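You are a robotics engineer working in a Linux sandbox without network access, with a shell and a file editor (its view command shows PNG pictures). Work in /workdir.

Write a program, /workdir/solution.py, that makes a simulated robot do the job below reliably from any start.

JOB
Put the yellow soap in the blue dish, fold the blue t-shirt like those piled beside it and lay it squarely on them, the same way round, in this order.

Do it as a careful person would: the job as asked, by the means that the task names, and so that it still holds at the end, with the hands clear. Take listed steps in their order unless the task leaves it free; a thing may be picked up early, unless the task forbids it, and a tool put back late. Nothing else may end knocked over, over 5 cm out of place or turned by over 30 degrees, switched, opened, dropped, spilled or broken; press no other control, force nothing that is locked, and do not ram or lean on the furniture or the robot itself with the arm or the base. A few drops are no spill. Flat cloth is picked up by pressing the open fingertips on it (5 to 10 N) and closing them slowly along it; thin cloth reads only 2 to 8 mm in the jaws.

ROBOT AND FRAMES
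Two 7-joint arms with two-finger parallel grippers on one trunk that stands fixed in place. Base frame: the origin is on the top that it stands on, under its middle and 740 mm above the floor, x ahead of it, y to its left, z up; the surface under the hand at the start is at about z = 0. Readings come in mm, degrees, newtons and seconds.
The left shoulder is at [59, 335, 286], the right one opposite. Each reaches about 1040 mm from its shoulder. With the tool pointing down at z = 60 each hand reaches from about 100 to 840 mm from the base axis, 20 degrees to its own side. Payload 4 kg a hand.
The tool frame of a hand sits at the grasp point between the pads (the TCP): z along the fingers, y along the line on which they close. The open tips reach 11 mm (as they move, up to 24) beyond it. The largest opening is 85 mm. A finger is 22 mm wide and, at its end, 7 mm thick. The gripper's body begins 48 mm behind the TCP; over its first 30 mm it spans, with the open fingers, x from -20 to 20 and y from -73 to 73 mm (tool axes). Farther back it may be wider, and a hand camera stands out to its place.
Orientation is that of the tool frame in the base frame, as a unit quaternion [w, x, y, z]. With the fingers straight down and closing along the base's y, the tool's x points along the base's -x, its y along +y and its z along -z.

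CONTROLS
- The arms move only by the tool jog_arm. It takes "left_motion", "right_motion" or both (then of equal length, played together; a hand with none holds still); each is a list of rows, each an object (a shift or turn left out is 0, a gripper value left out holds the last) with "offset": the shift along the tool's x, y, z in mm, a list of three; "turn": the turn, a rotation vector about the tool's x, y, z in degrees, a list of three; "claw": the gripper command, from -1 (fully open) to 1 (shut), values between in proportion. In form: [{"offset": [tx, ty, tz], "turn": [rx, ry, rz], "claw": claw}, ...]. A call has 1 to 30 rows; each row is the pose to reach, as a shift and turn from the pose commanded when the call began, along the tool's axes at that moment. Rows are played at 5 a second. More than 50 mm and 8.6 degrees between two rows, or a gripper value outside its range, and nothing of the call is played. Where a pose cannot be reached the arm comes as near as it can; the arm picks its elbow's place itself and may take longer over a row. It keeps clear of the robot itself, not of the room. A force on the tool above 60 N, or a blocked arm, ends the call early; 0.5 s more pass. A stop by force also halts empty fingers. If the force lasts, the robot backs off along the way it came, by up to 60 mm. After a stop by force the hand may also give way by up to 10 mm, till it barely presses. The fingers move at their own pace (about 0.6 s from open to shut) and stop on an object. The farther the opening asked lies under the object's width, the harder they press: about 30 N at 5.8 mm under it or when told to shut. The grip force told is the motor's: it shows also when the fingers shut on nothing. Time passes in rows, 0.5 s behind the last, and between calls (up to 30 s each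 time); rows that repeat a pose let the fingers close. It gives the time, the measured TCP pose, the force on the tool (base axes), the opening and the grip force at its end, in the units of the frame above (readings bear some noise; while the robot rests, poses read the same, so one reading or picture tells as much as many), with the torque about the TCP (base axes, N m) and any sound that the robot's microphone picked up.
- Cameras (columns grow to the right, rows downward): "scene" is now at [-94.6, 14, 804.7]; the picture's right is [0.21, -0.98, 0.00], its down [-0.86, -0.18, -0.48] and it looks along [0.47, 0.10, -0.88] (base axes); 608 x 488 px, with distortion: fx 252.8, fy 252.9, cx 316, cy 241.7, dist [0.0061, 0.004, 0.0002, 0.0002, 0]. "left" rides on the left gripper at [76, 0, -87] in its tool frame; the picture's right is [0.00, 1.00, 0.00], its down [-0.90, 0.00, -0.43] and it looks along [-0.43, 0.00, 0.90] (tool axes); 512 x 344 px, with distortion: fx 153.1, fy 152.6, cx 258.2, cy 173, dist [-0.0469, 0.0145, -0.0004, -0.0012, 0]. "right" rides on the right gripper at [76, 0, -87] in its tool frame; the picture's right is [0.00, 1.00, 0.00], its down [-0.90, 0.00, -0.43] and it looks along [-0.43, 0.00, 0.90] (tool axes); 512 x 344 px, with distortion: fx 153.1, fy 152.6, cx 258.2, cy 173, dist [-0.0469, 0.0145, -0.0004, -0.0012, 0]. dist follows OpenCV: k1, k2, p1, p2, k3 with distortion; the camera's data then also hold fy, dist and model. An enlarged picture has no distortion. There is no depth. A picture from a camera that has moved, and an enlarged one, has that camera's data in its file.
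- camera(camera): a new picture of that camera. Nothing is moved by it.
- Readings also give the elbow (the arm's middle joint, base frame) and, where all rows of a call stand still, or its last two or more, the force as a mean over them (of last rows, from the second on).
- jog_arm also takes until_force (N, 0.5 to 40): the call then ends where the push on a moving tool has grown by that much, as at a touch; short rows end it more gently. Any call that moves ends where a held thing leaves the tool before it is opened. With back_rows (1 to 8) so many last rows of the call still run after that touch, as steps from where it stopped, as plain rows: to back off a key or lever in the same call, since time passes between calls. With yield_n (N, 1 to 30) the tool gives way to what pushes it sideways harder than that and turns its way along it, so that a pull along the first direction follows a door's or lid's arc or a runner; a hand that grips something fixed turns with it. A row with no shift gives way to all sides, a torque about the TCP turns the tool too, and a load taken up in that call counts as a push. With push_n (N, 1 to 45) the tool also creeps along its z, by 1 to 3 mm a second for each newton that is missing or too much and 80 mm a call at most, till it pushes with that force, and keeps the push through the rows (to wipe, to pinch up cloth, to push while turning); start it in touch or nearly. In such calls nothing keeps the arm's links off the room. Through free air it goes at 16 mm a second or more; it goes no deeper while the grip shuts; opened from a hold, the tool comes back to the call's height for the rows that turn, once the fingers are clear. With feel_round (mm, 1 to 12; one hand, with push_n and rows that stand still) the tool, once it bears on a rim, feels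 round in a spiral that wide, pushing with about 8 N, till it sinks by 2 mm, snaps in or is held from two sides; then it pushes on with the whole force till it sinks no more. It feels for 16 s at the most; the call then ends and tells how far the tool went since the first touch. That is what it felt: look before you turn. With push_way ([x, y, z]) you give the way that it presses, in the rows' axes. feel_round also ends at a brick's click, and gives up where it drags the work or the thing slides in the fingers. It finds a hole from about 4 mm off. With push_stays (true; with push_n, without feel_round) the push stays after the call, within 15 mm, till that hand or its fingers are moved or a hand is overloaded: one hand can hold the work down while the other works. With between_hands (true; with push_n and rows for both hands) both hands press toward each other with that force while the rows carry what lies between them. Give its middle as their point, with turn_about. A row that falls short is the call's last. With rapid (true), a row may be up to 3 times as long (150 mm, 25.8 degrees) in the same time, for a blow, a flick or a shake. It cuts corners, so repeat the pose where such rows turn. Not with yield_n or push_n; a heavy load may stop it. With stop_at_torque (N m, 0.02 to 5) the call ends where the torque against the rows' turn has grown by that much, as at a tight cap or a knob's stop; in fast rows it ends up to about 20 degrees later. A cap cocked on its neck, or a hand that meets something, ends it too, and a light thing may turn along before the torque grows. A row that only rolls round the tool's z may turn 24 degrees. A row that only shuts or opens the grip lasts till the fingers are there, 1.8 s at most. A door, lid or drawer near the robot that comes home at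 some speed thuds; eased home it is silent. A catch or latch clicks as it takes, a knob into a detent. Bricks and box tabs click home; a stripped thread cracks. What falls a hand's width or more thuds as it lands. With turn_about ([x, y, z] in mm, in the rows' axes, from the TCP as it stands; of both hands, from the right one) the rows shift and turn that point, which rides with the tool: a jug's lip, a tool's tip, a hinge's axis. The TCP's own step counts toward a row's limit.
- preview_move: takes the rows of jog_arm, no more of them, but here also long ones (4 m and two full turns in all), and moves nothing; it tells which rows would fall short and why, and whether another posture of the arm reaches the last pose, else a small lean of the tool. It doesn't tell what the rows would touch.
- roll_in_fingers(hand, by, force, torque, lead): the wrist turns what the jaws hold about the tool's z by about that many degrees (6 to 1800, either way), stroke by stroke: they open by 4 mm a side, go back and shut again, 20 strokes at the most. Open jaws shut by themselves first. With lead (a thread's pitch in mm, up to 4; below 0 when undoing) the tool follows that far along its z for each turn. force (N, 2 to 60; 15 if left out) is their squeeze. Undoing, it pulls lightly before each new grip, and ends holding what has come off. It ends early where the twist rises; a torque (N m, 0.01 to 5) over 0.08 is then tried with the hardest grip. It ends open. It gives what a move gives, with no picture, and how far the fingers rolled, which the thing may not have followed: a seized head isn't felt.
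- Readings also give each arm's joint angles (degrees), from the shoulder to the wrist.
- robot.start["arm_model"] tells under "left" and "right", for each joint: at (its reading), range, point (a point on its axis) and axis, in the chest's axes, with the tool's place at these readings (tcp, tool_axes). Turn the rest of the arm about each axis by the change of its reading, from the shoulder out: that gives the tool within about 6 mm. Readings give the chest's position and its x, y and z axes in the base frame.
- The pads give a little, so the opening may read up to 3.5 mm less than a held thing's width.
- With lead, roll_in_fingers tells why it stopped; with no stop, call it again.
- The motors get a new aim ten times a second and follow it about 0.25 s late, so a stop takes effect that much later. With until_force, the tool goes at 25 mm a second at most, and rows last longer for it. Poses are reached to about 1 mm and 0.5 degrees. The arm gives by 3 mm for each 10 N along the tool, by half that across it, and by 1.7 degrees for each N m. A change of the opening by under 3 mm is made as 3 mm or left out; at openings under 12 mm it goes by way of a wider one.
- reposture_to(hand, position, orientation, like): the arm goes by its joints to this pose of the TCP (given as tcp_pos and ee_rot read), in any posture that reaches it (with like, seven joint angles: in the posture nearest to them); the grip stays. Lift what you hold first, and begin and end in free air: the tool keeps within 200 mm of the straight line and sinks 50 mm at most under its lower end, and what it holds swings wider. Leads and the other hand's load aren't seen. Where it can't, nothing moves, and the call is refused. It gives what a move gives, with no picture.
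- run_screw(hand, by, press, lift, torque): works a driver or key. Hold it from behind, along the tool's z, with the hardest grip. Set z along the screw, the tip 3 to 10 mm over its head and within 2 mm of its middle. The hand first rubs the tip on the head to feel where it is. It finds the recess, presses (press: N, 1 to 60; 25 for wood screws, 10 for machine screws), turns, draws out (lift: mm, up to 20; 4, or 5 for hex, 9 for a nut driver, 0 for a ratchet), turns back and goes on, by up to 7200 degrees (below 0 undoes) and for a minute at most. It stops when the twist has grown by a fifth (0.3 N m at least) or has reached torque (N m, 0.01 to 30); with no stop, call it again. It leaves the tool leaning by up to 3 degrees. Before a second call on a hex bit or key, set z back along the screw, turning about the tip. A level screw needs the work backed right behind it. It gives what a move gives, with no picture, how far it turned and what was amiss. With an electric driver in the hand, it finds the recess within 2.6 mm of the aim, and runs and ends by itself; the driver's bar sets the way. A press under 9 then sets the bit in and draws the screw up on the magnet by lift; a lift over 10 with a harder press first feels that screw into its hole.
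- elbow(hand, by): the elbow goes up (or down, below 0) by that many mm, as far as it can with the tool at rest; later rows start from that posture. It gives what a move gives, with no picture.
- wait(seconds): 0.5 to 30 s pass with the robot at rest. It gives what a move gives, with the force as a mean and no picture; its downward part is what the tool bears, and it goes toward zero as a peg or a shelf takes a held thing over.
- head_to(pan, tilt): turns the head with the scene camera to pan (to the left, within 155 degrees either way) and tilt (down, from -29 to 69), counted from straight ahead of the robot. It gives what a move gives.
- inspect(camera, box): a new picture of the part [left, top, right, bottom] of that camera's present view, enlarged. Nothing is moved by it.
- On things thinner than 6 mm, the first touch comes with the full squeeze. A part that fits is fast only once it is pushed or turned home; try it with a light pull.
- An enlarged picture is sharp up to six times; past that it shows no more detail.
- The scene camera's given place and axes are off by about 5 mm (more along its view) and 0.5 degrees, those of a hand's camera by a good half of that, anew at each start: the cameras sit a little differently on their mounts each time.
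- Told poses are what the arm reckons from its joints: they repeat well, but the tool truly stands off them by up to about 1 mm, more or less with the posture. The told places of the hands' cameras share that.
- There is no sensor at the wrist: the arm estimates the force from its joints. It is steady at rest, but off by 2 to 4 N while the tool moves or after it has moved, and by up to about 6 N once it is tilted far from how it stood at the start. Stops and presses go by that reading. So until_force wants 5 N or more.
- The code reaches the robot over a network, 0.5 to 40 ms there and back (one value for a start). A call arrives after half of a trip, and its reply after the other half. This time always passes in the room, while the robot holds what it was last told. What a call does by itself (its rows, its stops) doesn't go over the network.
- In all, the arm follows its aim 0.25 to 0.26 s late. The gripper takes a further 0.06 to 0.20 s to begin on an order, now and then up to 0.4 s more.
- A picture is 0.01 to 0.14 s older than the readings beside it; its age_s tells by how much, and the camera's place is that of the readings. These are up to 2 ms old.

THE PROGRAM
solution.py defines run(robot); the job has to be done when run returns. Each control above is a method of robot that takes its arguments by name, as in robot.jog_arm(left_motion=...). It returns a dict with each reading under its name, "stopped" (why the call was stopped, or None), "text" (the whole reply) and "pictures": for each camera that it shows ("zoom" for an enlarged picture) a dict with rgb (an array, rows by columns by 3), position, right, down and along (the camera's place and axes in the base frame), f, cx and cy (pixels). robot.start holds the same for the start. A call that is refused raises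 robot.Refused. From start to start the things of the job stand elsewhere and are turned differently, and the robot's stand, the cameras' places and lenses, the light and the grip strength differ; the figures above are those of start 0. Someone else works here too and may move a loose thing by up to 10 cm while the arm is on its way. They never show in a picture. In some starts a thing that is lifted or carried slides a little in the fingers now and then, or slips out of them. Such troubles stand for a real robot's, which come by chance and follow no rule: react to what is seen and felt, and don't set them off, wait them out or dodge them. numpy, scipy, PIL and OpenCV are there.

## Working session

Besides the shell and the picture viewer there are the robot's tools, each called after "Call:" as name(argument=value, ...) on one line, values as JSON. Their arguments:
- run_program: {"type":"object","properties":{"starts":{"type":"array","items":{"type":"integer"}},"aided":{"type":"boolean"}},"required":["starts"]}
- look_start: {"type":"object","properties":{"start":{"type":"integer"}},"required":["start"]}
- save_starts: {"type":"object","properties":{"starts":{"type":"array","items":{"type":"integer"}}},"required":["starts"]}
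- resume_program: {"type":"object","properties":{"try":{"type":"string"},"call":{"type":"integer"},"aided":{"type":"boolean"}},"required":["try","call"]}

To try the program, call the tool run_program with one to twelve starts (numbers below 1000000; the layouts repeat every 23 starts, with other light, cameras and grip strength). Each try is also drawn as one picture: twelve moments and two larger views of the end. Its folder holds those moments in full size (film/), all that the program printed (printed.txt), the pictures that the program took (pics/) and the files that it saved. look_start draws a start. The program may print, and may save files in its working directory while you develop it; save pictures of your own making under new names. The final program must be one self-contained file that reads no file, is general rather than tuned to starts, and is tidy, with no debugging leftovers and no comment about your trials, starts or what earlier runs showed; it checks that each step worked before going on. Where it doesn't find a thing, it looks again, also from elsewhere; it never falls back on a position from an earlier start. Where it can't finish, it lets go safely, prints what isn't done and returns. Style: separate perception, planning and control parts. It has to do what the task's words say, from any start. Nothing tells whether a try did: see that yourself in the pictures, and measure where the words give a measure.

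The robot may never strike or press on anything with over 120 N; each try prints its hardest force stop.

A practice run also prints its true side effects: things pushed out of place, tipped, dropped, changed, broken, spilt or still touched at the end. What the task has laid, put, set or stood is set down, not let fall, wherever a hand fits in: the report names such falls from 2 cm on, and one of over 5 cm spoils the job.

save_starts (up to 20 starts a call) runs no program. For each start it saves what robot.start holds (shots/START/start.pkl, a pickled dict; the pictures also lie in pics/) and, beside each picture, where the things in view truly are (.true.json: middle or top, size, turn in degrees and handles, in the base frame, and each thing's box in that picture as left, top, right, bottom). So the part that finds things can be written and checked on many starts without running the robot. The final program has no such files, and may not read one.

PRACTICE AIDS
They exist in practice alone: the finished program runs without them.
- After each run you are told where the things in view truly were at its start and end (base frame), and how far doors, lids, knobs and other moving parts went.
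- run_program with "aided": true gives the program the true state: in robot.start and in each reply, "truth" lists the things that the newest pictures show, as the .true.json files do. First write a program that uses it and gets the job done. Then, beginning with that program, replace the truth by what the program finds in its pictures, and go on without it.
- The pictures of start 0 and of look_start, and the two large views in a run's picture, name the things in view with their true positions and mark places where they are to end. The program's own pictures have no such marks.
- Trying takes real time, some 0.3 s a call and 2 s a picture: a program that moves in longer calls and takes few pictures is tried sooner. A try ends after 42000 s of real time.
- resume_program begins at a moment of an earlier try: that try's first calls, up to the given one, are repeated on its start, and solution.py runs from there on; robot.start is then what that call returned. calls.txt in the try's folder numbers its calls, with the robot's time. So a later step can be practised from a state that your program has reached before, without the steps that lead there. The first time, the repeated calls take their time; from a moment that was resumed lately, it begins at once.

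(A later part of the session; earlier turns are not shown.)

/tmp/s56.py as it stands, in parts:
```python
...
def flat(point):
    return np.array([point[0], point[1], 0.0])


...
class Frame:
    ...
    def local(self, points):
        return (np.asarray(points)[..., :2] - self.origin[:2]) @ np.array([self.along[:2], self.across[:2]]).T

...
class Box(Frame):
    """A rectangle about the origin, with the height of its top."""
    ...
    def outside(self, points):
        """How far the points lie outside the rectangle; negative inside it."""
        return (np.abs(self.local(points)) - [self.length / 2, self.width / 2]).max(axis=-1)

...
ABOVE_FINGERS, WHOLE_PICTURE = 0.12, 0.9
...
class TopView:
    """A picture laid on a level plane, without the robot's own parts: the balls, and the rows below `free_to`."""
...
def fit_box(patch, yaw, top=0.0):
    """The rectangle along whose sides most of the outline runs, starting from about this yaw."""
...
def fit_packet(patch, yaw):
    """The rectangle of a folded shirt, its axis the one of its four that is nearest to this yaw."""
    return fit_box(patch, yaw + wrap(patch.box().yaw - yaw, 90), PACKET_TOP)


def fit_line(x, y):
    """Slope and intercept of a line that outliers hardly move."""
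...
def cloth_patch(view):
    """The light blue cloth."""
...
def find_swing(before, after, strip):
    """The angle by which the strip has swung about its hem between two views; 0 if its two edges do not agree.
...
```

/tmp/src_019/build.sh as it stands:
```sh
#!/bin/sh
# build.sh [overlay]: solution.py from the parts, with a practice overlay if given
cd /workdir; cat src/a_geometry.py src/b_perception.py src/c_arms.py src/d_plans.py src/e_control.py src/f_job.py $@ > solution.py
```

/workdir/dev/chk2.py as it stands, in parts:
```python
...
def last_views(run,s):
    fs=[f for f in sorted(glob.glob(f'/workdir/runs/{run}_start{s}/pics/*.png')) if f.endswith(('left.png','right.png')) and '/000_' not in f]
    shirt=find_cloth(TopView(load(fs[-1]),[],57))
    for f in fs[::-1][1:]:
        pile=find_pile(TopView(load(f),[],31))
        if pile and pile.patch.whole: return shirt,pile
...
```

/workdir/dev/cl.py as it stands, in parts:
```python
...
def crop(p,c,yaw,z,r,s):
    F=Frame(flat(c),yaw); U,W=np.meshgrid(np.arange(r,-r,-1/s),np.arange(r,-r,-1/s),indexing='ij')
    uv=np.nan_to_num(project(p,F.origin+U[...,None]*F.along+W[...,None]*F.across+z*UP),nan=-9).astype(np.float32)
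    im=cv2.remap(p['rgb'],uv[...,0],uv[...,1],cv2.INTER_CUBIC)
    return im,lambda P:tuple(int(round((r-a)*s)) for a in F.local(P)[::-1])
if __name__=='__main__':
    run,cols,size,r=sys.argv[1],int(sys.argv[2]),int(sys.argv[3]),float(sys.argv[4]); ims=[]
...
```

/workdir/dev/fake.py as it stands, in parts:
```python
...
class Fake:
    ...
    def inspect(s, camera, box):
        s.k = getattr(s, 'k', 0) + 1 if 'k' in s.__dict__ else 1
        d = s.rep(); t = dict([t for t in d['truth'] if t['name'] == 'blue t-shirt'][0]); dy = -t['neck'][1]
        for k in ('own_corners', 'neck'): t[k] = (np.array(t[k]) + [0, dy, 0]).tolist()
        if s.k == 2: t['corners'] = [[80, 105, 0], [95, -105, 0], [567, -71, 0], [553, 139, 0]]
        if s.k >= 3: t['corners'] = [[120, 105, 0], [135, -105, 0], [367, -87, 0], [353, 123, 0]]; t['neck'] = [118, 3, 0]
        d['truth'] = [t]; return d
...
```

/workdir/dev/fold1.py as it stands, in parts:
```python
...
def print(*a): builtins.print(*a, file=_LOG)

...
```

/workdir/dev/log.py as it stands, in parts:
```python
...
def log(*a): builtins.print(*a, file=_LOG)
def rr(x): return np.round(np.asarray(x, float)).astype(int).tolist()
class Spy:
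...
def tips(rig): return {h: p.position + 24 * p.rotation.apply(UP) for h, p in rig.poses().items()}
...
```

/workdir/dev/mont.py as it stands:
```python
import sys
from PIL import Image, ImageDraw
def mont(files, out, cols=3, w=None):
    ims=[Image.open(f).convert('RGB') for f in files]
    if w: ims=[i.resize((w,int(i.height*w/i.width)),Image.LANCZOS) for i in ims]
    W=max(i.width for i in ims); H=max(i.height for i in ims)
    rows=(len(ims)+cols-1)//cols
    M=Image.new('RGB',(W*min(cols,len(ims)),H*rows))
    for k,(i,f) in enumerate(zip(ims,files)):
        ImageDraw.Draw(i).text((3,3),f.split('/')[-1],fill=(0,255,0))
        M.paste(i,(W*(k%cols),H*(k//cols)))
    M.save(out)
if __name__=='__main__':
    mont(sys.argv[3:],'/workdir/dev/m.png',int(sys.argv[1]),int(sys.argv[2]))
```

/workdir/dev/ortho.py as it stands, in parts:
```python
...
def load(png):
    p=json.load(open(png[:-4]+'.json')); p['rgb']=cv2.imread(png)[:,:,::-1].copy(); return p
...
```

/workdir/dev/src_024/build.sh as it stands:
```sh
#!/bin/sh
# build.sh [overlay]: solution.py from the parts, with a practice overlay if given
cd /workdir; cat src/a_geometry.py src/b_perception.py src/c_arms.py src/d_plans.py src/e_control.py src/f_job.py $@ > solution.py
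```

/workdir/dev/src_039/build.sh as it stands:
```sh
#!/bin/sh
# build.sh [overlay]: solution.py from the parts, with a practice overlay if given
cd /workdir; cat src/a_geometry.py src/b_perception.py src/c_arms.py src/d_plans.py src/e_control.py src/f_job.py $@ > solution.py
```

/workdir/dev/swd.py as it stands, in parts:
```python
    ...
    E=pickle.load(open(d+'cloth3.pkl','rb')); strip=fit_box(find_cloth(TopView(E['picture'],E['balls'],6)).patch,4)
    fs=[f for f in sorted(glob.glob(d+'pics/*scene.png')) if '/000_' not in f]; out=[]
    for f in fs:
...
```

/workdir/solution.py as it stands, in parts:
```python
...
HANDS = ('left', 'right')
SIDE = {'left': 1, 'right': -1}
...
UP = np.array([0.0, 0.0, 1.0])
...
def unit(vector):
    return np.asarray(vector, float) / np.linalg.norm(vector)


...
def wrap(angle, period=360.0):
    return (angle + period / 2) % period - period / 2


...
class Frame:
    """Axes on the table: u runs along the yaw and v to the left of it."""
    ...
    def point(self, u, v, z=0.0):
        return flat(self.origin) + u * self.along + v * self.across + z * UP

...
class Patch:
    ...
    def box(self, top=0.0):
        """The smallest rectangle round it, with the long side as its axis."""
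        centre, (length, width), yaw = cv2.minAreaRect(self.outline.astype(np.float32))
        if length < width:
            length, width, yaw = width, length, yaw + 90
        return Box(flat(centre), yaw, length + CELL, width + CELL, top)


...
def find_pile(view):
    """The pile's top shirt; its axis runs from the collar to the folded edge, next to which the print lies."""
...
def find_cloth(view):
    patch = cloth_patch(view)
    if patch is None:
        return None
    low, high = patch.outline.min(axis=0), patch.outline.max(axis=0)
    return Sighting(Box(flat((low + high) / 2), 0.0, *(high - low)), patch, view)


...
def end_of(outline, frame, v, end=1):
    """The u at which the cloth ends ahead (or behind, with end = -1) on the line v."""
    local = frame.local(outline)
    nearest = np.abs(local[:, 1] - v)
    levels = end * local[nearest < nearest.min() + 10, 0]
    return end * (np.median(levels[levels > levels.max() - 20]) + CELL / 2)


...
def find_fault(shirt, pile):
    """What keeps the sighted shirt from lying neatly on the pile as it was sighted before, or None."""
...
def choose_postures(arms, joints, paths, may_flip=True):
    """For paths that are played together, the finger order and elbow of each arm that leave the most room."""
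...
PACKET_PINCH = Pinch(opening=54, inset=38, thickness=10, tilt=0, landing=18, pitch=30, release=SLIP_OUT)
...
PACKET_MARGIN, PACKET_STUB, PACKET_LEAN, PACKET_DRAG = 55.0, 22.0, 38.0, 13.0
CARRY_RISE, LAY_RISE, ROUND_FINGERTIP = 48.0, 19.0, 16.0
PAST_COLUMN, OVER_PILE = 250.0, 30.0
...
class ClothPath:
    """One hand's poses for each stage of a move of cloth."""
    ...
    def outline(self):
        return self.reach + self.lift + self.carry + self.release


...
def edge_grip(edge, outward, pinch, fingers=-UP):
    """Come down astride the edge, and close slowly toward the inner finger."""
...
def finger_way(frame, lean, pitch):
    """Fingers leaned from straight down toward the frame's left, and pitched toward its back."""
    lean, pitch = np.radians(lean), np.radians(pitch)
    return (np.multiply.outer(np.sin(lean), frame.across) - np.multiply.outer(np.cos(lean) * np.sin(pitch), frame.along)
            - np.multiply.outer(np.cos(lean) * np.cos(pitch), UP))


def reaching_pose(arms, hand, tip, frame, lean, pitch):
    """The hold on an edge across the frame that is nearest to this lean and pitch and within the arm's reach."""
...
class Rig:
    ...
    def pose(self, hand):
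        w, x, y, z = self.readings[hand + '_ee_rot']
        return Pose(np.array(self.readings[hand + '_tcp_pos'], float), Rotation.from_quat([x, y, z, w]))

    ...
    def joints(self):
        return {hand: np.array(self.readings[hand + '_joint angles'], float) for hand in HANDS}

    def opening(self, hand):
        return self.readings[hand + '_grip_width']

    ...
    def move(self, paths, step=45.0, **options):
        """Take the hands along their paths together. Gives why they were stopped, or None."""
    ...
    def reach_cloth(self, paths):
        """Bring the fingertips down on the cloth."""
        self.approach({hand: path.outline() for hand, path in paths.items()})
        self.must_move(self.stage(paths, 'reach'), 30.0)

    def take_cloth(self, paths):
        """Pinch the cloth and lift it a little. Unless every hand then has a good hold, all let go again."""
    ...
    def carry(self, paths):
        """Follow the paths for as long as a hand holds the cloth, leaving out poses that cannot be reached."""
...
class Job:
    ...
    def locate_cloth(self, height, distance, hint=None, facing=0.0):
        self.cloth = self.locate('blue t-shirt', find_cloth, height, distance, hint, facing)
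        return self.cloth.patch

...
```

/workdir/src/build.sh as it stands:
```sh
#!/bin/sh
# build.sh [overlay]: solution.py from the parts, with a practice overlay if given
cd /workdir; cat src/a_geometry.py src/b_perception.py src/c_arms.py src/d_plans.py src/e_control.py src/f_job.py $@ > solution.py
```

```bash
cd /workdir
cat > dev/asym.py <<'E'
"""asym.py RUNS: left/right asymmetry of the hem corners on the table and on the pile"""
import sys, glob, pickle, re
sys.path.insert(0,'/workdir/dev')
from cl import *
for run in sys.argv[1:]:
  T=[]
  for d in sorted(glob.glob(f'/workdir/runs/{run}_start*')):
    fs=sorted(glob.glob(d+'/cloth*.pkl'),key=lambda f:int(f.split('cloth')[-1][:-4]))
    D=[pickle.load(open(f,'rb')) for f in fs]; k=[i for i,x in enumerate(D) if x['height']>40]
    if not k or k[0]!=5: continue
    pi=D[5]['truth']['folded red t-shirt']; P=Box(flat(pi['centre']),pi['yaw']-90,233,210,41); row=[int(d.split('start')[-1]),P.yaw]
    for j in (4,5):
        t=D[j]['truth']['blue t-shirt']; patch=cloth_patch(TopView(D[j]['picture'],D[j]['balls'],D[j]['height']))
        F=P if j==5 else fit_packet(patch,0); O=F.local(np.array(t['own_corners'])); ne=F.local(np.array(t['neck'])); s=1 if j==4 else -1
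        row+=[O[0,1],O[1,1],s*(O[0,0]-O[1,0]),s*O[:2,0].mean(),ne[1],s*ne[0]]
        if j==5:
            o=F.local(patch.outline); far=lambda v:o[(np.abs(o[:,1]-v)<15)&(o[:,0]>0),0].mean(); near=lambda sg:o[sg*o[:,1]>20,0].min()
            row+=[far(65),far(-65),near(1),near(-1)]
    T.append(row)
    if '-v' in os.environ.get('V',''): print(run,*[f'{x:6.0f}' for x in row])
  T=np.array(T); print('   ',*[f'{k:>6}' for k in 'start yaw hemR hemL Rlong hemu neckv necku hemR hemL Rlong hemu neckv necku farL farR nearL nearR'.split()]); print(run,*[f'{x:6.1f}' for x in T.mean(0)]); print('sd ',*[f'{x:6.1f}' for x in T.std(0)])
E
python dev/asym.py 022 023 027 029; V=-v python dev/asym.py 040; cat dev/o_r2.py dev/o_x.py dev/rv.sh; tail -14 runs/041_start247/calls.txt; head -3 runs/041_start247/calls.txt
```

```text
     start    yaw   hemR   hemL  Rlong   hemu  neckv  necku   hemR   hemL  Rlong   hemu  neckv  necku   farL   farR  nearL  nearR
022    9.6    1.2  -25.5   22.8    5.0  117.1   -4.6  107.7  -62.4   55.1   17.9   88.1   -1.3  116.2  125.8  122.8 -122.2 -120.9
sd     5.1   17.6    6.4    5.0    4.3    6.5    3.7    3.4   16.9   11.4   11.9   11.1   11.4    4.1    5.1    5.9    4.4    7.1
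     start    yaw   hemR   hemL  Rlong   hemu  neckv  necku   hemR   hemL  Rlong   hemu  neckv  necku   farL   farR  nearL  nearR
023   32.5    0.5  -26.3   28.6    5.8  119.1   -2.7  107.7  -61.5   61.7   18.1   89.3   -0.8  118.0  124.4  122.6 -123.0 -123.1
sd     5.9   15.4    4.4    5.6    3.6    5.1    4.4    2.8   11.8    9.7   12.9   10.0   11.9    4.8    4.4    4.7    4.4    4.6
     start    yaw   hemR   hemL  Rlong   hemu  neckv  necku   hemR   hemL  Rlong   hemu  neckv  necku   farL   farR  nearL  nearR
027   62.2    1.0  -22.0   29.0    2.1  118.9   -5.0  108.0  -64.6   52.7   19.1   90.3   -5.0  117.1  120.9  120.9 -124.1 -120.4
sd    15.5   18.5    5.8    5.2    3.8    3.2    4.7    3.1   10.2   14.0    8.5   10.8    9.8    7.2    5.3    8.3    5.1    8.3
     start    yaw   hemR   hemL  Rlong   hemu  neckv  necku   hemR   hemL  Rlong   hemu  neckv  necku   farL   farR  nearL  nearR
029   90.6   16.2  -17.7   25.5    5.0  115.5   -2.3  108.9  -54.9   47.1   17.2   88.2   -1.6  118.4  123.9  117.7 -120.9 -121.1
sd    30.8   18.2    4.2    6.1    7.3    4.8    5.3    3.3   13.9   11.1   12.1    9.8   12.1    9.4    5.1    7.2    6.8    4.3
040      0      4    -22     31     -1    121     -1    110    -57     52     23     98      6    125    120    111   -129   -128
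040     10      1    -17     19      1    113     11    114    -36     49     12     77     23    124    132    119   -123   -130
040     12    -23    -21     28     -4    107      1    115    -71     63     18     95      7    127    128    124   -130   -134
040     16     -6    -13     26      1    122     -6    103    -54     61      5     83    -21    113    125    129   -120   -116
040      2    -14    -18     20      6    117     -9    101    -37     46      1    100      9    112    124    121   -119   -125
040     36    -30    -23     28     -4    112    -12    114    -76     51     20    105     -1    123    123    116   -130   -133
040     63     23    -17     31      3    117      8    113    -76     58      8     96     22    124    126    121   -119   -128
040     65     15     -1     17      3    111    -11    110    -33     28     32     88      7    126    124    115   -124   -128
040     69      5    -12     22      8    121     -4    106    -57     57     32     91      5    104    123    115   -117   -122
040     73     -8    -16     24      2    123     -9    104    -56     46     12    101     -0    117    128    121   -126   -135
040     74     32    -21     16      0    112     -2    114    -60     44     14     85      9    123    129    123   -119   -123
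040      8     14    -19     22     -4    123      6    103    -48     58      3    116     14    116    125    116   -129   -131
     start    yaw   hemR   hemL  Rlong   hemu  neckv  necku   hemR   hemL  Rlong   hemu  neckv  necku   farL   farR  nearL  nearR
040   35.7    1.1  -16.6   23.6    0.9  116.6   -2.4  109.0  -55.2   51.2   15.0   94.7    6.6  119.5  125.6  119.4 -123.7 -127.9
sd    29.4   17.6    5.6    5.0    3.7    5.2    7.2    5.0   14.2    9.3    9.9   10.1   11.0    6.7    3.1    4.6    4.8    5.2
import json
SRC = '/workdir/runs/031_start214/pics/'
def saved(name, error=np.zeros(3)):
    p = json.load(open(SRC + name + '_left.json')); p['rgb'] = cv2.imread(SRC + name + '_left.png')[:, :, ::-1].copy()
    y = np.array(p['right']); x = -0.9 * np.array(p['down']) - 0.43 * np.array(p['along']); x = unit(x); R = np.array([x, y, np.cross(x, y)]).T
    p['position'] = np.array(p['position']) - R @ error; return p, R
def restore(job, top=41.0):
    (a, _), (b, R) = saved('024'), saved('030')
    e = R.T @ ((find_pile(TopView(b, [], top - 10)).box.origin - find_pile(TopView(a, [], top - 10)).box.origin) / 2)
    job.rig.camera_errors['left'] = e
    job.cloth = find_cloth(TopView(saved('128', e)[0], [], 12)); pile = find_pile(TopView(saved('132', e)[0], [], top - 10))
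    job.pile = replace(pile.box, top=top); packet = fit_packet(job.cloth.patch, 0)
    log('RESTORED', np.round(e, 1), job.pile, packet); return pile, packet
def state(job, name, pictures=True):
    rig = job.rig; T = tips(rig); F = job.pile
    zoom_at(rig, name, F.point(0, 0, 100), 65)
    if pictures: snap(rig, name + 'R', 'right'); snap(rig, name + 'L', 'left')
    t = TRUTH.get('blue t-shirt'); L = lambda q: rr([*F.local(np.array(q)), q[2]])
    if t: log('STATE', name, 'tips', *[L(T[h]) for h in HANDS], 'centre', L(t['centre']), 'neck', L(t['neck']), 'own', *map(L, t['own_corners']), 'corners', *map(L, t['corners']), 'top', t['top_z'])
def zoom_at(rig, name, point, half=60, cam='scene'):
    p = json.load(open(SRC + '000_scene.json')); d = point - np.array(p['position'])
    c = p['cx'] + p['f'] * (d @ p['right']) / (d @ p['along']); r = p['cy'] + p['f'] * (d @ p['down']) / (d @ p['along'])
    p = rig.robot.inspect(camera=cam, box=[max(int(c - half), 0), max(int(r - half), 0), int(c + half), int(r + half)])['pictures']['zoom']; cv2.imwrite(f'v_{name}.png', p['rgb'][:, :, ::-1])
def experiment(job, pile, packet):
    rig = job.rig; log('GRIP', rig.opening('left'), rig.opening('right'))
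    paths = {h: plan_lay(rig.arms, h, packet, job.cloth.patch.outline, job.pile) for h in HANDS}
    log('LIFT MISS', *[np.round(rig.pose(h).position - paths[h].lift[0].position, 1) for h in HANDS])
    rig.carry(rig.stage(paths, 'carry')); state(job, 'held')
    rig.move(rig.stage(paths, 'release'), 25.0); state(job, 'free')
    job.locate_cloth(job.pile.top + 16, 330, job.pile.origin, facing=None); log('FAULT', find_fault(job.cloth, pile))
def run(robot):
    try:
        job = Job(Spy(robot)); experiment(job, *restore(job))
    except Exception: log(traceback.format_exc())
LAY_BULGE, PACKET_DRAG = 1.15, 12.0
#!/bin/sh
# rv.sh RUN start: states and views of a resumed lay
cd /workdir; grep -E "STATE|FAULT|Trace|Error" runs/$1_start$2/log.txt | cut -c1-300
python dev/cl.py $1 1 400 170 -1 $2; cp dev/m.png /tmp/top.png
python dev/mont.py 4 400 runs/$1_start$2/v_held.png runs/$1_start$2/v_heldR.png runs/$1_start$2/v_free.png /tmp/top.png
109 310.9 s jog_arm
110 314.5 s jog_arm
111 315.3 s jog_arm
112 320.9 s jog_arm
113 326.4 s jog_arm
114 329.0 s jog_arm
115 334.6 s jog_arm
116 339.5 s jog_arm
117 342.1 s reposture_to
118 345.6 s jog_arm
119 351.8 s reposture_to
120 351.8 s camera
121 354.7 s jog_arm
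122 357.5 s reposture_to
1 5.7 s jog_arm
2 11.9 s reposture_to
3 16.6 s jog_arm
```

```bash
cd /workdir; cat > dev/o_r3.py <<'E'
import json
X = dict(src='041_start247', calib=('025', '032'), cloth='130', pile='134', margin=55., pinch=(0., 38.), carry=(0., 38.), mirror=False, same_pitch=False,
         lift=(0., 0.), inset=(38., 38.), opening=(54., 54.), tilt=(0., 0.), apart=0., drag=13., rise=19., bulge=1.0, pitch=30.)
def saved(name, error=np.zeros(3)):
    S = f"/workdir/runs/{X['src']}/pics/"
    p = json.load(open(S + name + '_left.json')); p['rgb'] = cv2.imread(S + name + '_left.png')[:, :, ::-1].copy()
    y = np.array(p['right']); x = -0.9 * np.array(p['down']) - 0.43 * np.array(p['along']); x = unit(x); R = np.array([x, y, np.cross(x, y)]).T
    p['position'] = np.array(p['position']) - R @ error; return p, R
def restore(job, top=41.0):
    (a, _), (b, R) = map(saved, X['calib'])
    e = R.T @ ((find_pile(TopView(b, [], top - 10)).box.origin - find_pile(TopView(a, [], top - 10)).box.origin) / 2)
    job.rig.camera_errors['left'] = e
    job.cloth = find_cloth(TopView(saved(X['cloth'], e)[0], [], 12)); pile = find_pile(TopView(saved(X['pile'], e)[0], [], top - 10))
    job.pile = replace(pile.box, top=top); packet = fit_packet(job.cloth.patch, 0)
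    log('RESTORED', np.round(e, 1), job.pile, packet); return pile, packet
def zoom_at(rig, name, point, half=60, cam='scene'):
    p = json.load(open(f"/workdir/runs/{X['src']}/pics/000_scene.json")); d = point - np.array(p['position'])
    c = p['cx'] + p['f'] * (d @ p['right']) / (d @ p['along']); r = p['cy'] + p['f'] * (d @ p['down']) / (d @ p['along'])
    p = rig.robot.inspect(camera=cam, box=[max(int(c - half), 0), max(int(r - half), 0), int(c + half), int(r + half)])['pictures']['zoom']; cv2.imwrite(f'v_{name}.png', p['rgb'][:, :, ::-1])
def state(job, name, F=None, half=55, down=90):
    rig = job.rig; T = tips(rig); F = F or job.pile
    if 'Fake' in type(rig.robot.r).__name__: return
    zoom_at(rig, name, (T['left'] + T['right']) / 2 - down * UP, half)
    t = TRUTH.get('blue t-shirt'); L = lambda q: rr([*F.local(np.array(q)), q[2]])
    if t and 'neck' in t: log('STATE', name, 'tips', *[L(T[h]) for h in HANDS], 'w', *[rig.opening(h) for h in HANDS], 'neck', L(t['neck']), 'own', *map(L, t['own_corners']), 'top', t['top_z'])
def angles(pose, frame):
    w = pose.rotation.apply(UP); return math.degrees(math.asin(w @ frame.across)), math.degrees(math.atan2(-w @ frame.along, -w[2]))
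def plan_both(arms, packet, outline, pile):
    paths = {}
    for k, hand in enumerate(HANDS):
        pinch = replace(PACKET_PINCH, inset=X['inset'][k], opening=X['opening'][k], tilt=X['tilt'][k], pitch=X['pitch'])
        v0 = SIDE[hand] * (packet.width / 2 - X['margin']); v = v0 + SIDE[hand] * X['apart'] / 2; vr = -abs(v)
        lean0, lean = X['pinch'][k], X['carry'][k]
        edge, hang = end_of(outline, packet, v0, -1), packet.length - PACKET_STUB
        high, low = pile.top + hang + CARRY_RISE, pile.top + pinch.landing + 11 * math.sin(math.radians(abs(lean)))
        first, last = -packet.length / 2 - X['drag'], packet.length / 2 - PACKET_STUB
        past_column = Frame(flat(arms['left'].shoulder) + [PAST_COLUMN, 0, 0], packet.yaw + wrap(pile.yaw - packet.yaw) / 2)
        up = X['lift'][k]
        def held(frame, u, z, pitch=0.0, share=1.0):
            ln = lean0 + (lean - lean0) * share; tip = frame.point(u, v0 + (v - v0) * share, z)
            if hand == 'left' and (X['mirror'] or X['same_pitch']):
                lr, pr = angles(reaching_pose(arms, 'right', frame.point(u, vr, z), frame, X['pinch'][1] + (X['carry'][1] - X['pinch'][1]) * share, pitch), frame)
                ln, pitch = -lr if X['mirror'] else ln, pr if X['same_pitch'] else pitch
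            return reaching_pose(arms, hand, tip, frame, ln, pitch)
        reach, closing = edge_grip(packet.point(edge, v0), -packet.along, pinch, finger_way(packet, lean0, 0))
        lift, *carry = [held(packet, edge + pinch.inset + hang * ahead, z + up, 0.0, share)
                        for ahead, z, share in ((0, 30, 0), (0.15, 30 + 0.45 * hang, 0.3), (0.3, 30 + 0.85 * hang, 0.7), (0.3, high, 1))]
        carry += [held(past_column, 0, high + up), held(pile, OVER_PILE, high + up), *[held(pile, first, high + up)] * 7]
        pitch_lost = math.sin(math.radians(pinch.pitch)) - held(pile, last, low, pinch.pitch).rotation.apply([0, 1, 0])[2]
        last -= ROUND_FINGERTIP * pitch_lost
        top = pile.top + hang + X['rise'] + up
        carry += [held(pile, first + (last - first) * s, low + (top - low) * (1 - s ** X['bulge']), pinch.pitch * s) for s in np.linspace(0, 1, 7)]
        release = [replace(held(pile, last + ahead, low + rise + pitch_lost * opening / 2, pinch.pitch), opening=opening) for ahead, rise, opening in pinch.release]
        paths[hand] = ClothPath(reach, closing, [lift], carry, release)
    return paths
def experiment(job, pile, packet):
    rig = job.rig; log('VARIANT', X)
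    paths = plan_both(rig.arms, packet, job.cloth.patch.outline, job.pile)
    rig.reach_cloth(paths); state(job, 'table', packet, 45, -10)
    if not rig.take_cloth(paths): return log('NO GRIP')
    stage = rig.stage(paths, 'carry')
    rig.carry({h: p[:-9] for h, p in stage.items()}); state(job, 'hang')
    rig.carry({h: p[-8:] for h, p in stage.items()}); state(job, 'held', down=0)
    rig.move(rig.stage(paths, 'release'), 25.0)
    job.locate_cloth(job.pile.top + 16, 330, job.pile.origin, facing=None); log('FAULT', find_fault(job.cloth, pile))
    t = TRUTH.get('blue t-shirt'); L = lambda q: rr([*job.pile.local(np.array(q)), q[2]])
    if t: log('STATE end neck', L(t['neck']), 'own', *map(L, t['own_corners']), 'top', t['top_z'])
def run(robot):
    try:
        job = Job(Spy(robot)); experiment(job, *restore(job))
    except Exception: log(traceback.format_exc())
E
cat > dev/xroom.py <<'E'
"""xroom.py: room and angles for the variant in solution.py (built with o_r3.py)"""
import sys, os, pickle, importlib.util, numpy as np, builtins
os.makedirs('/tmp/x',exist_ok=True); os.chdir('/tmp/x')
spec=importlib.util.spec_from_file_location('sol','/workdir/solution.py'); m=importlib.util.module_from_spec(spec); sys.modules['sol']=m; spec.loader.exec_module(m); m.log=print
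st=pickle.load(open('/workdir/shots/0/start.pkl','rb'))
class R: start=st
job=m.Job(R()); pile,packet=m.restore(job); arms=job.rig.arms; base=dict(m.X)
for v in sys.argv[1:] or ['']:
    m.X.update(base); m.X.update(eval(f'dict({v})')); paths=m.plan_both(arms,packet,job.cloth.patch.outline,job.pile)
    b,r=m.choose_postures(arms,job.rig.joints(),{h:p.outline() for h,p in paths.items()})
    print(v,'room',round(r),b and {h:(round(s.room),'cam',int(np.sign(s.path[0].rotation.apply([1,0,0])[1]))) for h,s in b.items()})
    for h in m.HANDS: print('  ',h[0],*['%.0f/%.0f'%m.angles(q,job.pile) for q in paths[h].carry[4:6]+paths[h].carry[12:]+paths[h].release[4:5]])
E
echo "X.update()" > dev/o_x.py; src/build.sh dev/log.py dev/o_r3.py dev/o_x.py
python dev/xroom.py "" "margin=45,pinch=(-17,17),carry=(0,34),lift=(0,6)" "margin=45,pinch=(-17,17),carry=(-17,34),lift=(0,3)" "margin=45,pinch=(-28,28),carry=(-28,28),mirror=True,same_pitch=True" "margin=45,pinch=(0,32),carry=(0,32),same_pitch=True" "margin=45,pinch=(-10,10),carry=(-10,30)" "margin=36,pinch=(0,0),carry=(0,28)"
```

```text
RESTORED [ 2.3 -3.2  0. ] Box(origin=array([245.60389439, 553.72149431,   0.        ]), yaw=22.255034317501096, length=np.float64(234.50921132263142), width=np.float64(211.0928134445847), top=41.0) Box(origin=array([431.87237989,  99.19542394,   0.        ]), yaw=-3.6841771689057357, length=np.float64(237.19888531159472), width=np.float64(196.4355980752026), top=20.0)
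 room 30 {'left': (54, 'cam', 1), 'right': (30, 'cam', -1)}
   l 0/0 0/0 0/0 0/4 0/10 0/14 0/20 0/24 0/30 0/30
   r 44/-18 38/6 38/6 38/4 40/8 42/4 46/2 50/-2 52/-10 50/-24
margin=45,pinch=(-17,17),carry=(0,34),lift=(0,6) room 40 {'left': (66, 'cam', 1), 'right': (50, 'cam', -1)}
   l 0/0 0/0 0/0 0/4 0/10 0/14 0/20 0/24 0/30 0/30
   r 42/-18 36/6 34/6 34/4 36/4 38/2 42/0 46/-4 48/-10 44/-24
margin=45,pinch=(-17,17),carry=(-17,34),lift=(0,3) room 27 {'left': (44, 'cam', 1), 'right': (95, 'cam', 1)}
   l -18/-0 -18/-0 -18/-0 -18/4 -18/10 -18/14 -18/20 -18/24 -18/30 -18/30
   r 42/-18 36/6 34/6 34/4 36/4 38/2 42/0 46/-4 48/-10 44/-24
margin=45,pinch=(-28,28),carry=(-28,28),mirror=True,same_pitch=True room 15 {'left': (15, 'cam', 1), 'right': (87, 'cam', 1)}
   l -38/-22 -36/6 -34/6 -32/2 -34/2 -38/2 -38/-4 -40/-8 -42/-14 -44/-24
   r 38/-22 36/6 34/6 32/2 34/2 38/2 38/-4 40/-8 42/-14 44/-24
margin=45,pinch=(0,32),carry=(0,32),same_pitch=True room 36 {'left': (55, 'cam', 1), 'right': (43, 'cam', -1)}
   l -0/-20 0/6 0/6 0/2 0/2 0/2 -0/-2 -0/-8 -0/-14 -0/-24
   r 40/-20 36/6 34/6 32/2 36/4 38/2 40/-2 40/-8 42/-14 44/-24
margin=45,pinch=(-10,10),carry=(-10,30) room 33 {'left': (59, 'cam', 1), 'right': (40, 'cam', -1)}
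   l -10/-0 -10/-0 -10/-0 -10/4 -10/10 -10/14 -10/20 -10/24 -10/30 -10/30
   r 38/-22 36/6 34/6 32/2 36/4 38/2 40/-2 40/-8 42/-14 44/-24
margin=36,pinch=(0,0),carry=(0,28) room 37 {'left': (57, 'cam', 1), 'right': (69, 'cam', -1)}
   l 0/0 0/0 0/0 0/4 0/10 0/14 0/20 0/24 0/30 0/30
   r 36/-22 34/6 32/6 30/0 34/4 38/4 38/-2 38/-8 42/-12 44/-22
```

```bash
cd /workdir; cat > dev/xv.sh <<'E'
#!/bin/sh
# xv.sh "k=v,...": build a resumed-lay variant
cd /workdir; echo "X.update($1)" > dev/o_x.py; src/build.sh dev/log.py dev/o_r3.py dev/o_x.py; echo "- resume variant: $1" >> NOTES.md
E
cat > dev/rv.sh <<'E'
#!/bin/sh
# rv.sh RUN start: states and views of a resumed lay
cd /workdir; grep -E "STATE|FAULT|Trace|Error|NO GRIP" runs/$1_start$2/log.txt | cut -c1-300; grep push_n runs/$1_start$2/log.txt | cut -c1-200
python dev/cl.py $1 1 480 170 -1 $2; cp dev/m.png runs/$1_start$2/v_top.png
python dev/mont.py 3 480 runs/$1_start$2/v_hang.png runs/$1_start$2/v_held.png runs/$1_start$2/v_top.png; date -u
E
chmod +x dev/xv.sh dev/rv.sh; dev/xv.sh ""
```

```text
(no output)
```

Call:
resume_program(try="041_start247", call=104, aided=true)

```text
start 247: the program ran to its end; ended at 353 s after 20 calls; force stops 0; side effects: none; picture: runs/042_start247/film.png
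truly, at the start (base frame, mm): yellow soap middle [522.0, 422.0, 15.0], turned 103.0 degrees; stain soap dish top [495.0, 570.0, 4.0], turned 90.0 degrees; blue t-shirt middle [301.0, 69.0, 2.0], its own corners (two of the hem, then the upper outer ends) [[547.0, 270.0, 2.0], [573.0, -94.0, 3.0], [194.0, -213.0, 3.0], [155.0, 334.0, 3.0]], the middle of its top edge [78.0, 54.0, 2.0], 100% lying open; blue dish middle [495.0, 570.0, 11.0], turned 90.0 degrees; folded red t-shirt middle [246.0, 552.0, 31.0], turned 113.0 degrees; folded white t-shirt middle [244.0, 558.0, 10.0], turned 111.0 degrees
truly, at the end (base frame, mm): yellow soap middle [496.0, 568.0, 19.0], turned 180.0 degrees; stain soap dish top [495.0, 570.0, 4.0], turned 90.0 degrees; blue t-shirt middle [256.0, 551.0, 55.0], its own corners (two of the hem, then the upper outer ends) [[182.0, 441.0, 47.0], [160.0, 544.0, 46.0], [246.0, 493.0, 61.0], [202.0, 574.0, 51.0]], the middle of its top edge [130.0, 505.0, 36.0], 28% lying open; folded red t-shirt middle [246.0, 552.0, 31.0], turned 113.0 degrees; folded white t-shirt middle [244.0, 558.0, 10.0], turned 111.0 degrees; blue dish middle [495.0, 570.0, 11.0], turned 90.0 degrees
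```

```bash
cd /workdir; ls runs | tail -3; cat dev/o_x.py; dev/rv.sh 042 247
```

```text
041_start246
041_start247
042_start247
X.update()
STATE table tips [-110, 44, 7] [-103, -41, 15] w 54.5 54.5 neck [106, 1, 2] own [124, -23, 2] [108, 30, 5] [0, -52, 10] [13, 60, 10] top 38.0
STATE hang tips [-133, 44, 303] [-133, -44, 303] w 7.9 7.7 neck [-155, -7, 77] own [-133, -85, 91] [-127, 16, 97] [-155, -58, 188] [-130, 48, 157] top 325.0
STATE held tips [96, 42, 60] [83, -42, 66] w 7.9 7.7 neck [-126, -2, 36] own [-100, -80, 48] [-83, 23, 46] [-23, -56, 61] [-33, 35, 51] top 83.0
FAULT None
STATE end neck [-125, -1, 36] own [-102, -80, 47] [-83, 23, 46] [-23, -56, 61] [-33, 35, 51] top 82.0
7 jog t=314.9 real=2324 L[349, 147, 31] F[-3, 0, 7] w=8.4 g=15.5 R[348, 54, 33] F[-1, 0, 9] w=8.4 g=11.1 E287 push_n 
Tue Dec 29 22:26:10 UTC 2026
```

View /workdir/dev/m.png

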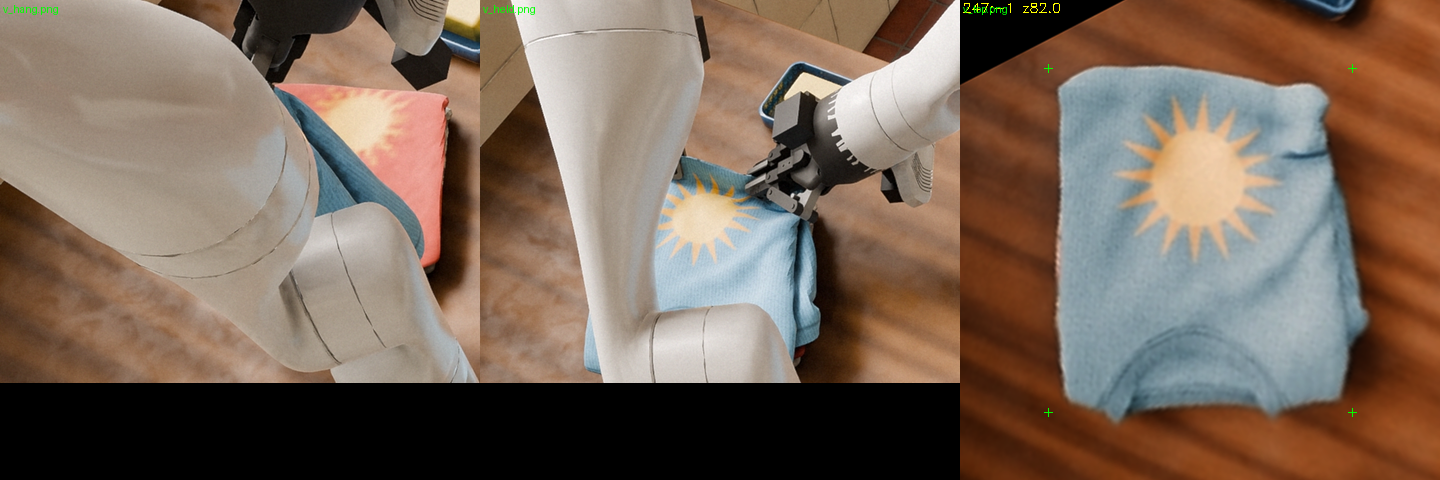

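```bash
cd /workdir
cat > dev/reg3.py <<'E'
"""reg3.py RUNS: on-table geometry against the offsets on the pile"""
import sys, glob, pickle, re
sys.path.insert(0,'/workdir/dev')
from cl import *
exec(open('/workdir/src/c_arms.py').read()+open('/workdir/src/d_plans.py').read())
rows=[]
for run in sys.argv[1:]:
  for d in sorted(glob.glob(f'/workdir/runs/{run}_start*')):
    fs=sorted(glob.glob(d+'/cloth*.pkl'),key=lambda f:int(f.split('cloth')[-1][:-4]))
    D=[pickle.load(open(f,'rb')) for f in fs]; k=[i for i,x in enumerate(D) if x['height']>40]
    if not k or k[0]!=5: continue
    R=dict(run=int(run),start=int(d.split('start')[-1]),margin=36.)
    if int(run)>=40: R['margin']=float(re.search(r'VARIANT (\S+)',open(d+'/log.txt').read())[1])
    pi=D[5]['truth']['folded red t-shirt']; P=Box(flat(pi['centre']),pi['yaw']-90,233,210,41); R['yaw']=P.yaw
    for j,n in ((2,'S'),(3,'H'),(4,'T'),(5,'P')):
        t=D[j]['truth']['blue t-shirt']; patch=cloth_patch(TopView(D[j]['picture'],D[j]['balls'],D[j]['height']))
        F=P if j==5 else fit_box(patch,3) if j==2 else fit_packet(patch,0); O=F.local(np.array(t['own_corners'])); ne=F.local(np.array(t['neck']))
        s=-1 if j<4 else 1; su=1 if j in (2,4) else -1; o=F.local(patch.outline)
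        R.update({'hem'+n:s*O[:2,1].mean(),'neck'+n:s*ne[1],'gap'+n:abs(O[0,1]-O[1,1]),'rel'+n:s*(O[:2,1].mean()-ne[1]),'long'+n:su*(O[0,0]-O[1,0]),'hR'+n:s*O[0,1],'hL'+n:s*O[1,1],'slv'+n:s*O[2:,1].mean()})
        def side(u,sg):
            m=(np.abs(o[:,0]-u)<14)&(sg*o[:,1]>0); return np.percentile(sg*o[m,1],70)
        if j in (3,4):
            e=-1 if j==4 else 1; v=F.width/2-R['margin']; eL,eR=(-e*end_of(patch.outline,F,s*sg*v,e) for sg in (1,-1))
            R['skew'+n]=math.degrees((eR-eL)/(2*v)); R['w'+n]=F.width
            R['sL'+n]=side(-e*70,s)-side(e*80,s); R['sR'+n]=side(-e*70,-s)-side(e*80,-s)
        if j==5:
            b=fit_packet(patch,P.yaw); R.update(stick=b.outside(patch.outline[b.local(patch.outline)[:,0]>-b.length/2]).max(),fR=side(-70,-1)-side(90,-1),fL=side(-70,1)-side(90,1)); R['swing']=(R['fL']-R['fR'])/2; R['both']=(R['hemP']+R['neckP'])/2
    rows.append(R)
X={k:np.array([r[k] for r in rows]) for k in rows[0]}; pickle.dump(X,open('/tmp/reg3.pkl','wb'))
print(*[f'{k} {v.mean():.1f}±{v.std():.1f}' for k,v in X.items()],sep=' | ')
for y in ('neckP','hemP','relP','both','swing','fR','fL','hRP','hLP','gapP','stick','skewT','neckT'):
    print(y,*[f'{k}:{c:.2f}' for k,v in X.items() if k[-1] in 'SHT' and k!=y and abs(c:=np.corrcoef(X[y],v)[0,1])>0.25])
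def fit(y,*xs):
    A=np.c_[np.ones(len(rows)),np.array([X[x] for x in xs]).T]; c,*_=np.linalg.lstsq(A,X[y],rcond=None); e=X[y]-A@c; sd=e.std(ddof=A.shape[1]); se=sd*np.sqrt(np.diag(np.linalg.inv(A.T@A)))
    print(y,f'{c[0]:.1f} sd {X[y].std():.1f}->{sd:.1f}',*[f'{x} {a:.2f}±{b:.2f}' for x,a,b in zip(xs,c[1:],se[1:])])
for y in ('neckP','hemP','relP','both','swing'): fit(y,'skewT','neckT','hemT','longT')
E
python dev/reg3.py 022 023 027 029 040; python dev/mont.py 2 500 runs/042_start247/v_table.png runs/041_start247/pics/130_left.png; cp dev/m.png /tmp/a.png
python - <<'E'
import sys; sys.path.insert(0,'/workdir/dev')
from chk2 import *
from cl import crop
ims=[]
for n,z,r in (('095',6,270),('115',12,170),('130',12,170)):
    p=load(f'/workdir/runs/041_start247/pics/{n}_left.png'); s=find_cloth(TopView(p,[],z)); b=fit_box(s.patch,3) if z==6 else fit_packet(s.patch,0)
    im,px=crop(p,b.origin,b.yaw,z,r,250/r); im=cv2.resize(im,(500,500)); g=im.astype(np.float32); m=np.percentile(g[170:330,200:300,1],70); im=np.clip(255*(g/m*0.8)**1.8,0,255).astype(np.uint8)
    for a in (1,-1):
        for c in (1,-1): cv2.drawMarker(im,px(b.point(a*b.length/2,c*b.width/2)),(0,255,0),cv2.MARKER_CROSS,11)
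    ims.append(im)
cv2.imwrite('/workdir/dev/m.png',np.hstack(ims)[:,:,::-1])
E
```

```text
run 28.2±6.4 | start 46.1±34.6 | margin 37.6±6.4 | yaw 4.0±18.5 | hemS 2.0±2.8 | neckS -5.6±6.1 | gapS 44.4±10.8 | relS 7.6±7.4 | longS 1.9±2.7 | hRS -20.2±6.8 | hLS 24.1±5.2 | slvS 3.3±5.1 | hemH 4.3±3.9 | neckH -3.2±6.2 | gapH 52.8±10.7 | relH 7.4±7.2 | longH 1.1±4.7 | hRH -22.1±6.4 | hLH 30.7±6.9 | slvH 4.4±4.8 | skewH 0.4±0.8 | wH 201.1±5.8 | sLH -3.1±2.2 | sRH -2.0±2.3 | hemT 2.1±4.2 | neckT -3.4±5.3 | gapT 47.5±9.5 | relT 5.5±7.2 | longT 3.8±5.1 | hRT -21.6±6.6 | hLT 25.9±6.0 | slvT 4.7±5.5 | skewT 1.3±0.9 | wT 197.6±5.3 | sLT -5.4±2.8 | sRT -2.0±2.7 | hemP -3.1±8.8 | neckP -0.4±11.9 | gapP 113.2±19.7 | relP -2.7±14.1 | longP 17.4±11.3 | hRP -59.7±14.2 | hLP 53.5±12.2 | slvP 1.2±6.3 | stick 7.3±2.7 | fR 7.8±6.6 | fL 8.4±7.3 | swing 0.3±5.5 | both -1.7±7.7
neckP neckS:0.62 relS:-0.55 longS:-0.34 hLS:-0.26 slvS:-0.27 neckH:0.64 relH:-0.52 slvH:-0.25 skewH:-0.31 neckT:0.61 relT:-0.52 slvT:-0.34
hemP sLH:0.32 sRH:0.28 hemT:0.26
relP neckS:-0.61 relS:0.58 slvS:0.26 neckH:-0.65 relH:0.57 skewH:0.26 hemT:0.26 neckT:-0.56 relT:0.56 slvT:0.38
both neckS:0.39 relS:-0.32 longS:-0.40 neckH:0.39 relH:-0.28 wH:-0.26 sLH:0.32 neckT:0.43 relT:-0.29 sLT:0.28
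swing neckS:0.39 gapS:-0.27 relS:-0.34 hLS:-0.31 neckH:0.41 relH:-0.32 neckT:0.40 relT:-0.32 sLT:0.31
fR neckS:-0.28 gapS:0.27 hRS:-0.25 neckH:-0.26 wH:0.27
fL neckS:0.34 relS:-0.35 hLS:-0.26 slvS:-0.26 neckH:0.38 relH:-0.31 sLH:0.40 sRH:0.34 neckT:0.41 relT:-0.31 sLT:0.46 sRT:0.26
hRP gapS:-0.43 relS:0.26 hRS:0.44 hLS:-0.31 gapH:-0.44 hRH:0.42 hLH:-0.29 wH:-0.41 hemT:0.29 gapT:-0.49 relT:0.28 longT:0.26 hRT:0.53 slvT:0.25 wT:-0.42
hLP gapS:0.31 hRS:-0.27 hLS:0.29 gapH:0.34 hRH:-0.26 hLH:0.29 wH:0.27 sLH:0.36 gapT:0.39 hRT:-0.25 hLT:0.34 wT:0.28
gapP gapS:0.50 hRS:-0.48 hLS:0.40 gapH:0.53 longH:-0.32 hRH:-0.46 hLH:0.39 wH:0.46 gapT:0.59 longT:-0.29 hRT:-0.53 hLT:0.34 wT:0.47
stick slvS:-0.26 sRH:0.32 sLT:0.39 sRT:0.37
skewT skewH:0.56 neckT:0.25 sLT:-0.27
neckT hemS:-0.35 neckS:0.77 relS:-0.77 longS:-0.42 slvS:-0.54 neckH:0.88 relH:-0.79 slvH:-0.48 relT:-0.82 slvT:-0.47 skewT:0.25
neckP 7.9 sd 11.9->9.5 skewT -1.86±1.52 neckT 1.40±0.25 hemT -0.10±0.30 longT -0.26±0.25
hemP -2.5 sd 8.8->8.6 skewT -2.13±1.38 neckT 0.08±0.22 hemT 0.64±0.28 longT 0.27±0.23
relP -10.4 sd 14.1->11.6 skewT -0.27±1.85 neckT -1.32±0.30 hemT 0.74±0.37 longT 0.53±0.30
both 2.7 sd 7.7->7.0 skewT -2.00±1.12 neckT 0.74±0.18 hemT 0.27±0.22 longT 0.01±0.18
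swing 4.2 sd 5.5->5.0 skewT -1.67±0.81 neckT 0.48±0.13 hemT 0.05±0.16 longT -0.05±0.13
```

View /workdir/dev/m.png

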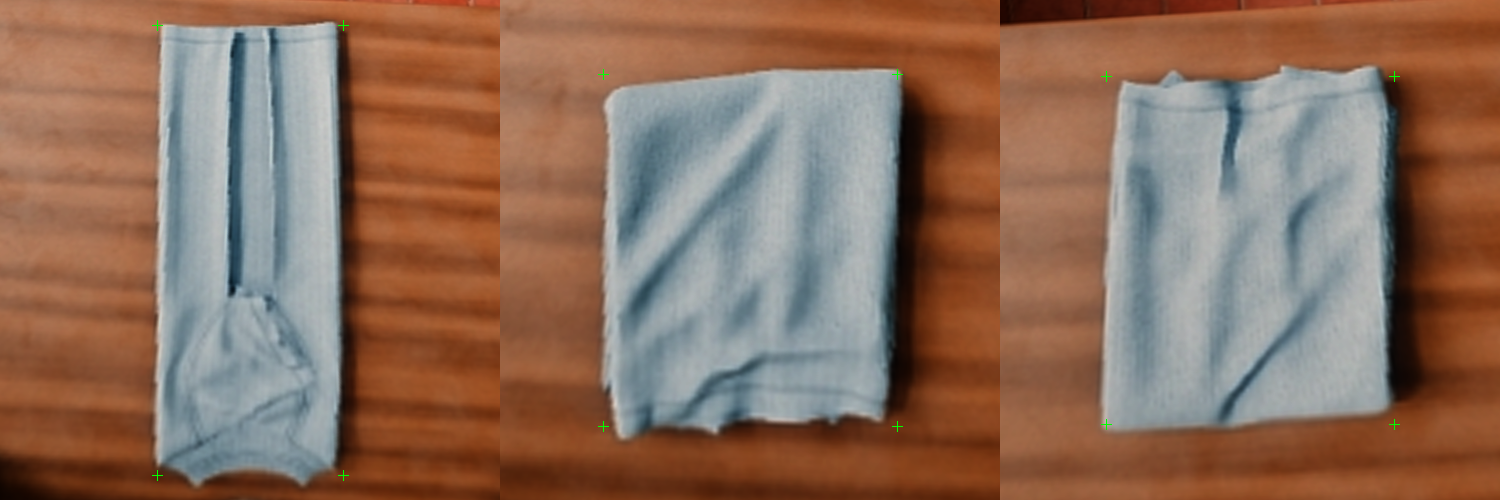

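```bash
cd /workdir
cat > dev/stages.py <<'E'
"""stages.py RUN:start ...: strip, hem fold, turned packet, final; with the swing that was measured"""
import sys; sys.path.insert(0,'/workdir/dev')
from chk2 import *
from cl import crop
def pics(run,s):
    fs=sorted(glob.glob(f'/workdir/runs/{run}_start{s}/pics/*.png')); sc=[i for i,f in enumerate(fs) if f.endswith('scene.png') and '/000_' not in f][-2:]
    return dict(S=fs[sc[0]-1],b=fs[sc[0]],a=fs[sc[1]],H=fs[sc[1]+1],T=fs[-3],P=fs[-1])
def measure(run,s):
    F=pics(run,s); out={}
    st=find_cloth(TopView(load(F['S']),[],6)); strip=fit_box(st.patch,3)
    out['swing']=find_swing(*(TopView(load(F[k]),[],8,WHOLE_PICTURE) for k in 'ba'),strip); out['yawS']=strip.yaw; out['wS']=strip.width
    for k,e in (('H',1),('T',-1)):
        p=find_cloth(TopView(load(F[k]),[],12)); b=fit_packet(p.patch,0); o=b.local(p.patch.outline)
        def line(axis,sg,lim):
            m=(np.abs(o[:,1-axis])<lim)&(sg*o[:,axis]>0); return math.degrees(math.atan(fit_line(o[m,1-axis],o[m,axis])[0]))
        sides=(line(1,1,85)+line(1,-1,85))/2
        out['fold'+k]=-line(0,e,75)-sides; out['end'+k]=-line(0,-e,85)-sides; out['yaw'+k]=b.yaw+sides; out['w'+k]=b.width
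    return out
if __name__=='__main__':
    cols=[]; n=250
    for a in sys.argv[1:]:
        run,s=a.split(':'); F=pics(run,s); ims=[]; print(a,*[f'{k} {v:.1f}' for k,v in measure(run,s).items()])
        for k,z,rad in (('S',6,265),('H',12,145),('T',12,145),('P',57,145)):
            p=load(F[k]); c=find_cloth(TopView(p,[],z)); b=fit_box(c.patch,3) if k=='S' else fit_packet(c.patch,0) if k!='P' else last_views(run,s)[1].box
            im,px=crop(p,b.origin,b.yaw,z,rad,n/2/rad); im=cv2.resize(im,(n,n)); g=im.astype(np.float32); m=np.percentile(g[n//3:2*n//3,2*n//5:3*n//5,1],70); im=np.clip(255*(g/m*0.8)**1.8,0,255).astype(np.uint8)
            cv2.putText(im,s,(2,14),0,.5,(255,255,0)); ims.append(im)
        cols.append(np.vstack(ims))
    cv2.imwrite('/workdir/dev/m.png',np.hstack(cols)[:,:,::-1])
E
python dev/stages.py 031:212 039:225 039:235 041:241 041:242 041:247
```

```text
031:212 swing -2.3 yawS 3.3 wS 196.2 foldH -1.0 endH 0.4 yawH 1.0 wH 196.1 foldT 0.7 endT 0.5 yawT -3.2 wT 195.8
039:225 swing -0.6 yawS 5.1 wS 178.9 foldH 1.7 endH -0.3 yawH 4.6 wH 181.9 foldT 2.4 endT 1.1 yawT -3.3 wT 177.9
039:235 swing -1.2 yawS 2.5 wS 191.2 foldH 2.7 endH 0.8 yawH 4.0 wH 191.7 foldT 3.4 endT 1.9 yawT -5.3 wT 189.0
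041:241 swing 0.5 yawS 3.7 wS 202.8 foldH 2.2 endH 1.7 yawH 3.1 wH 206.5 foldT 2.1 endT 2.6 yawT -4.8 wT 202.9
041:242 swing 1.7 yawS 3.2 wS 201.2 foldH 1.6 endH 1.2 yawH 4.4 wH 204.0 foldT 3.2 endT 3.4 yawT -5.2 wT 197.6
041:247 swing -0.5 yawS 2.2 wS 201.0 foldH 6.0 endH 5.6 yawH -0.2 wH 199.9 foldT 6.0 endT 5.9 yawT -5.8 wT 196.4
```

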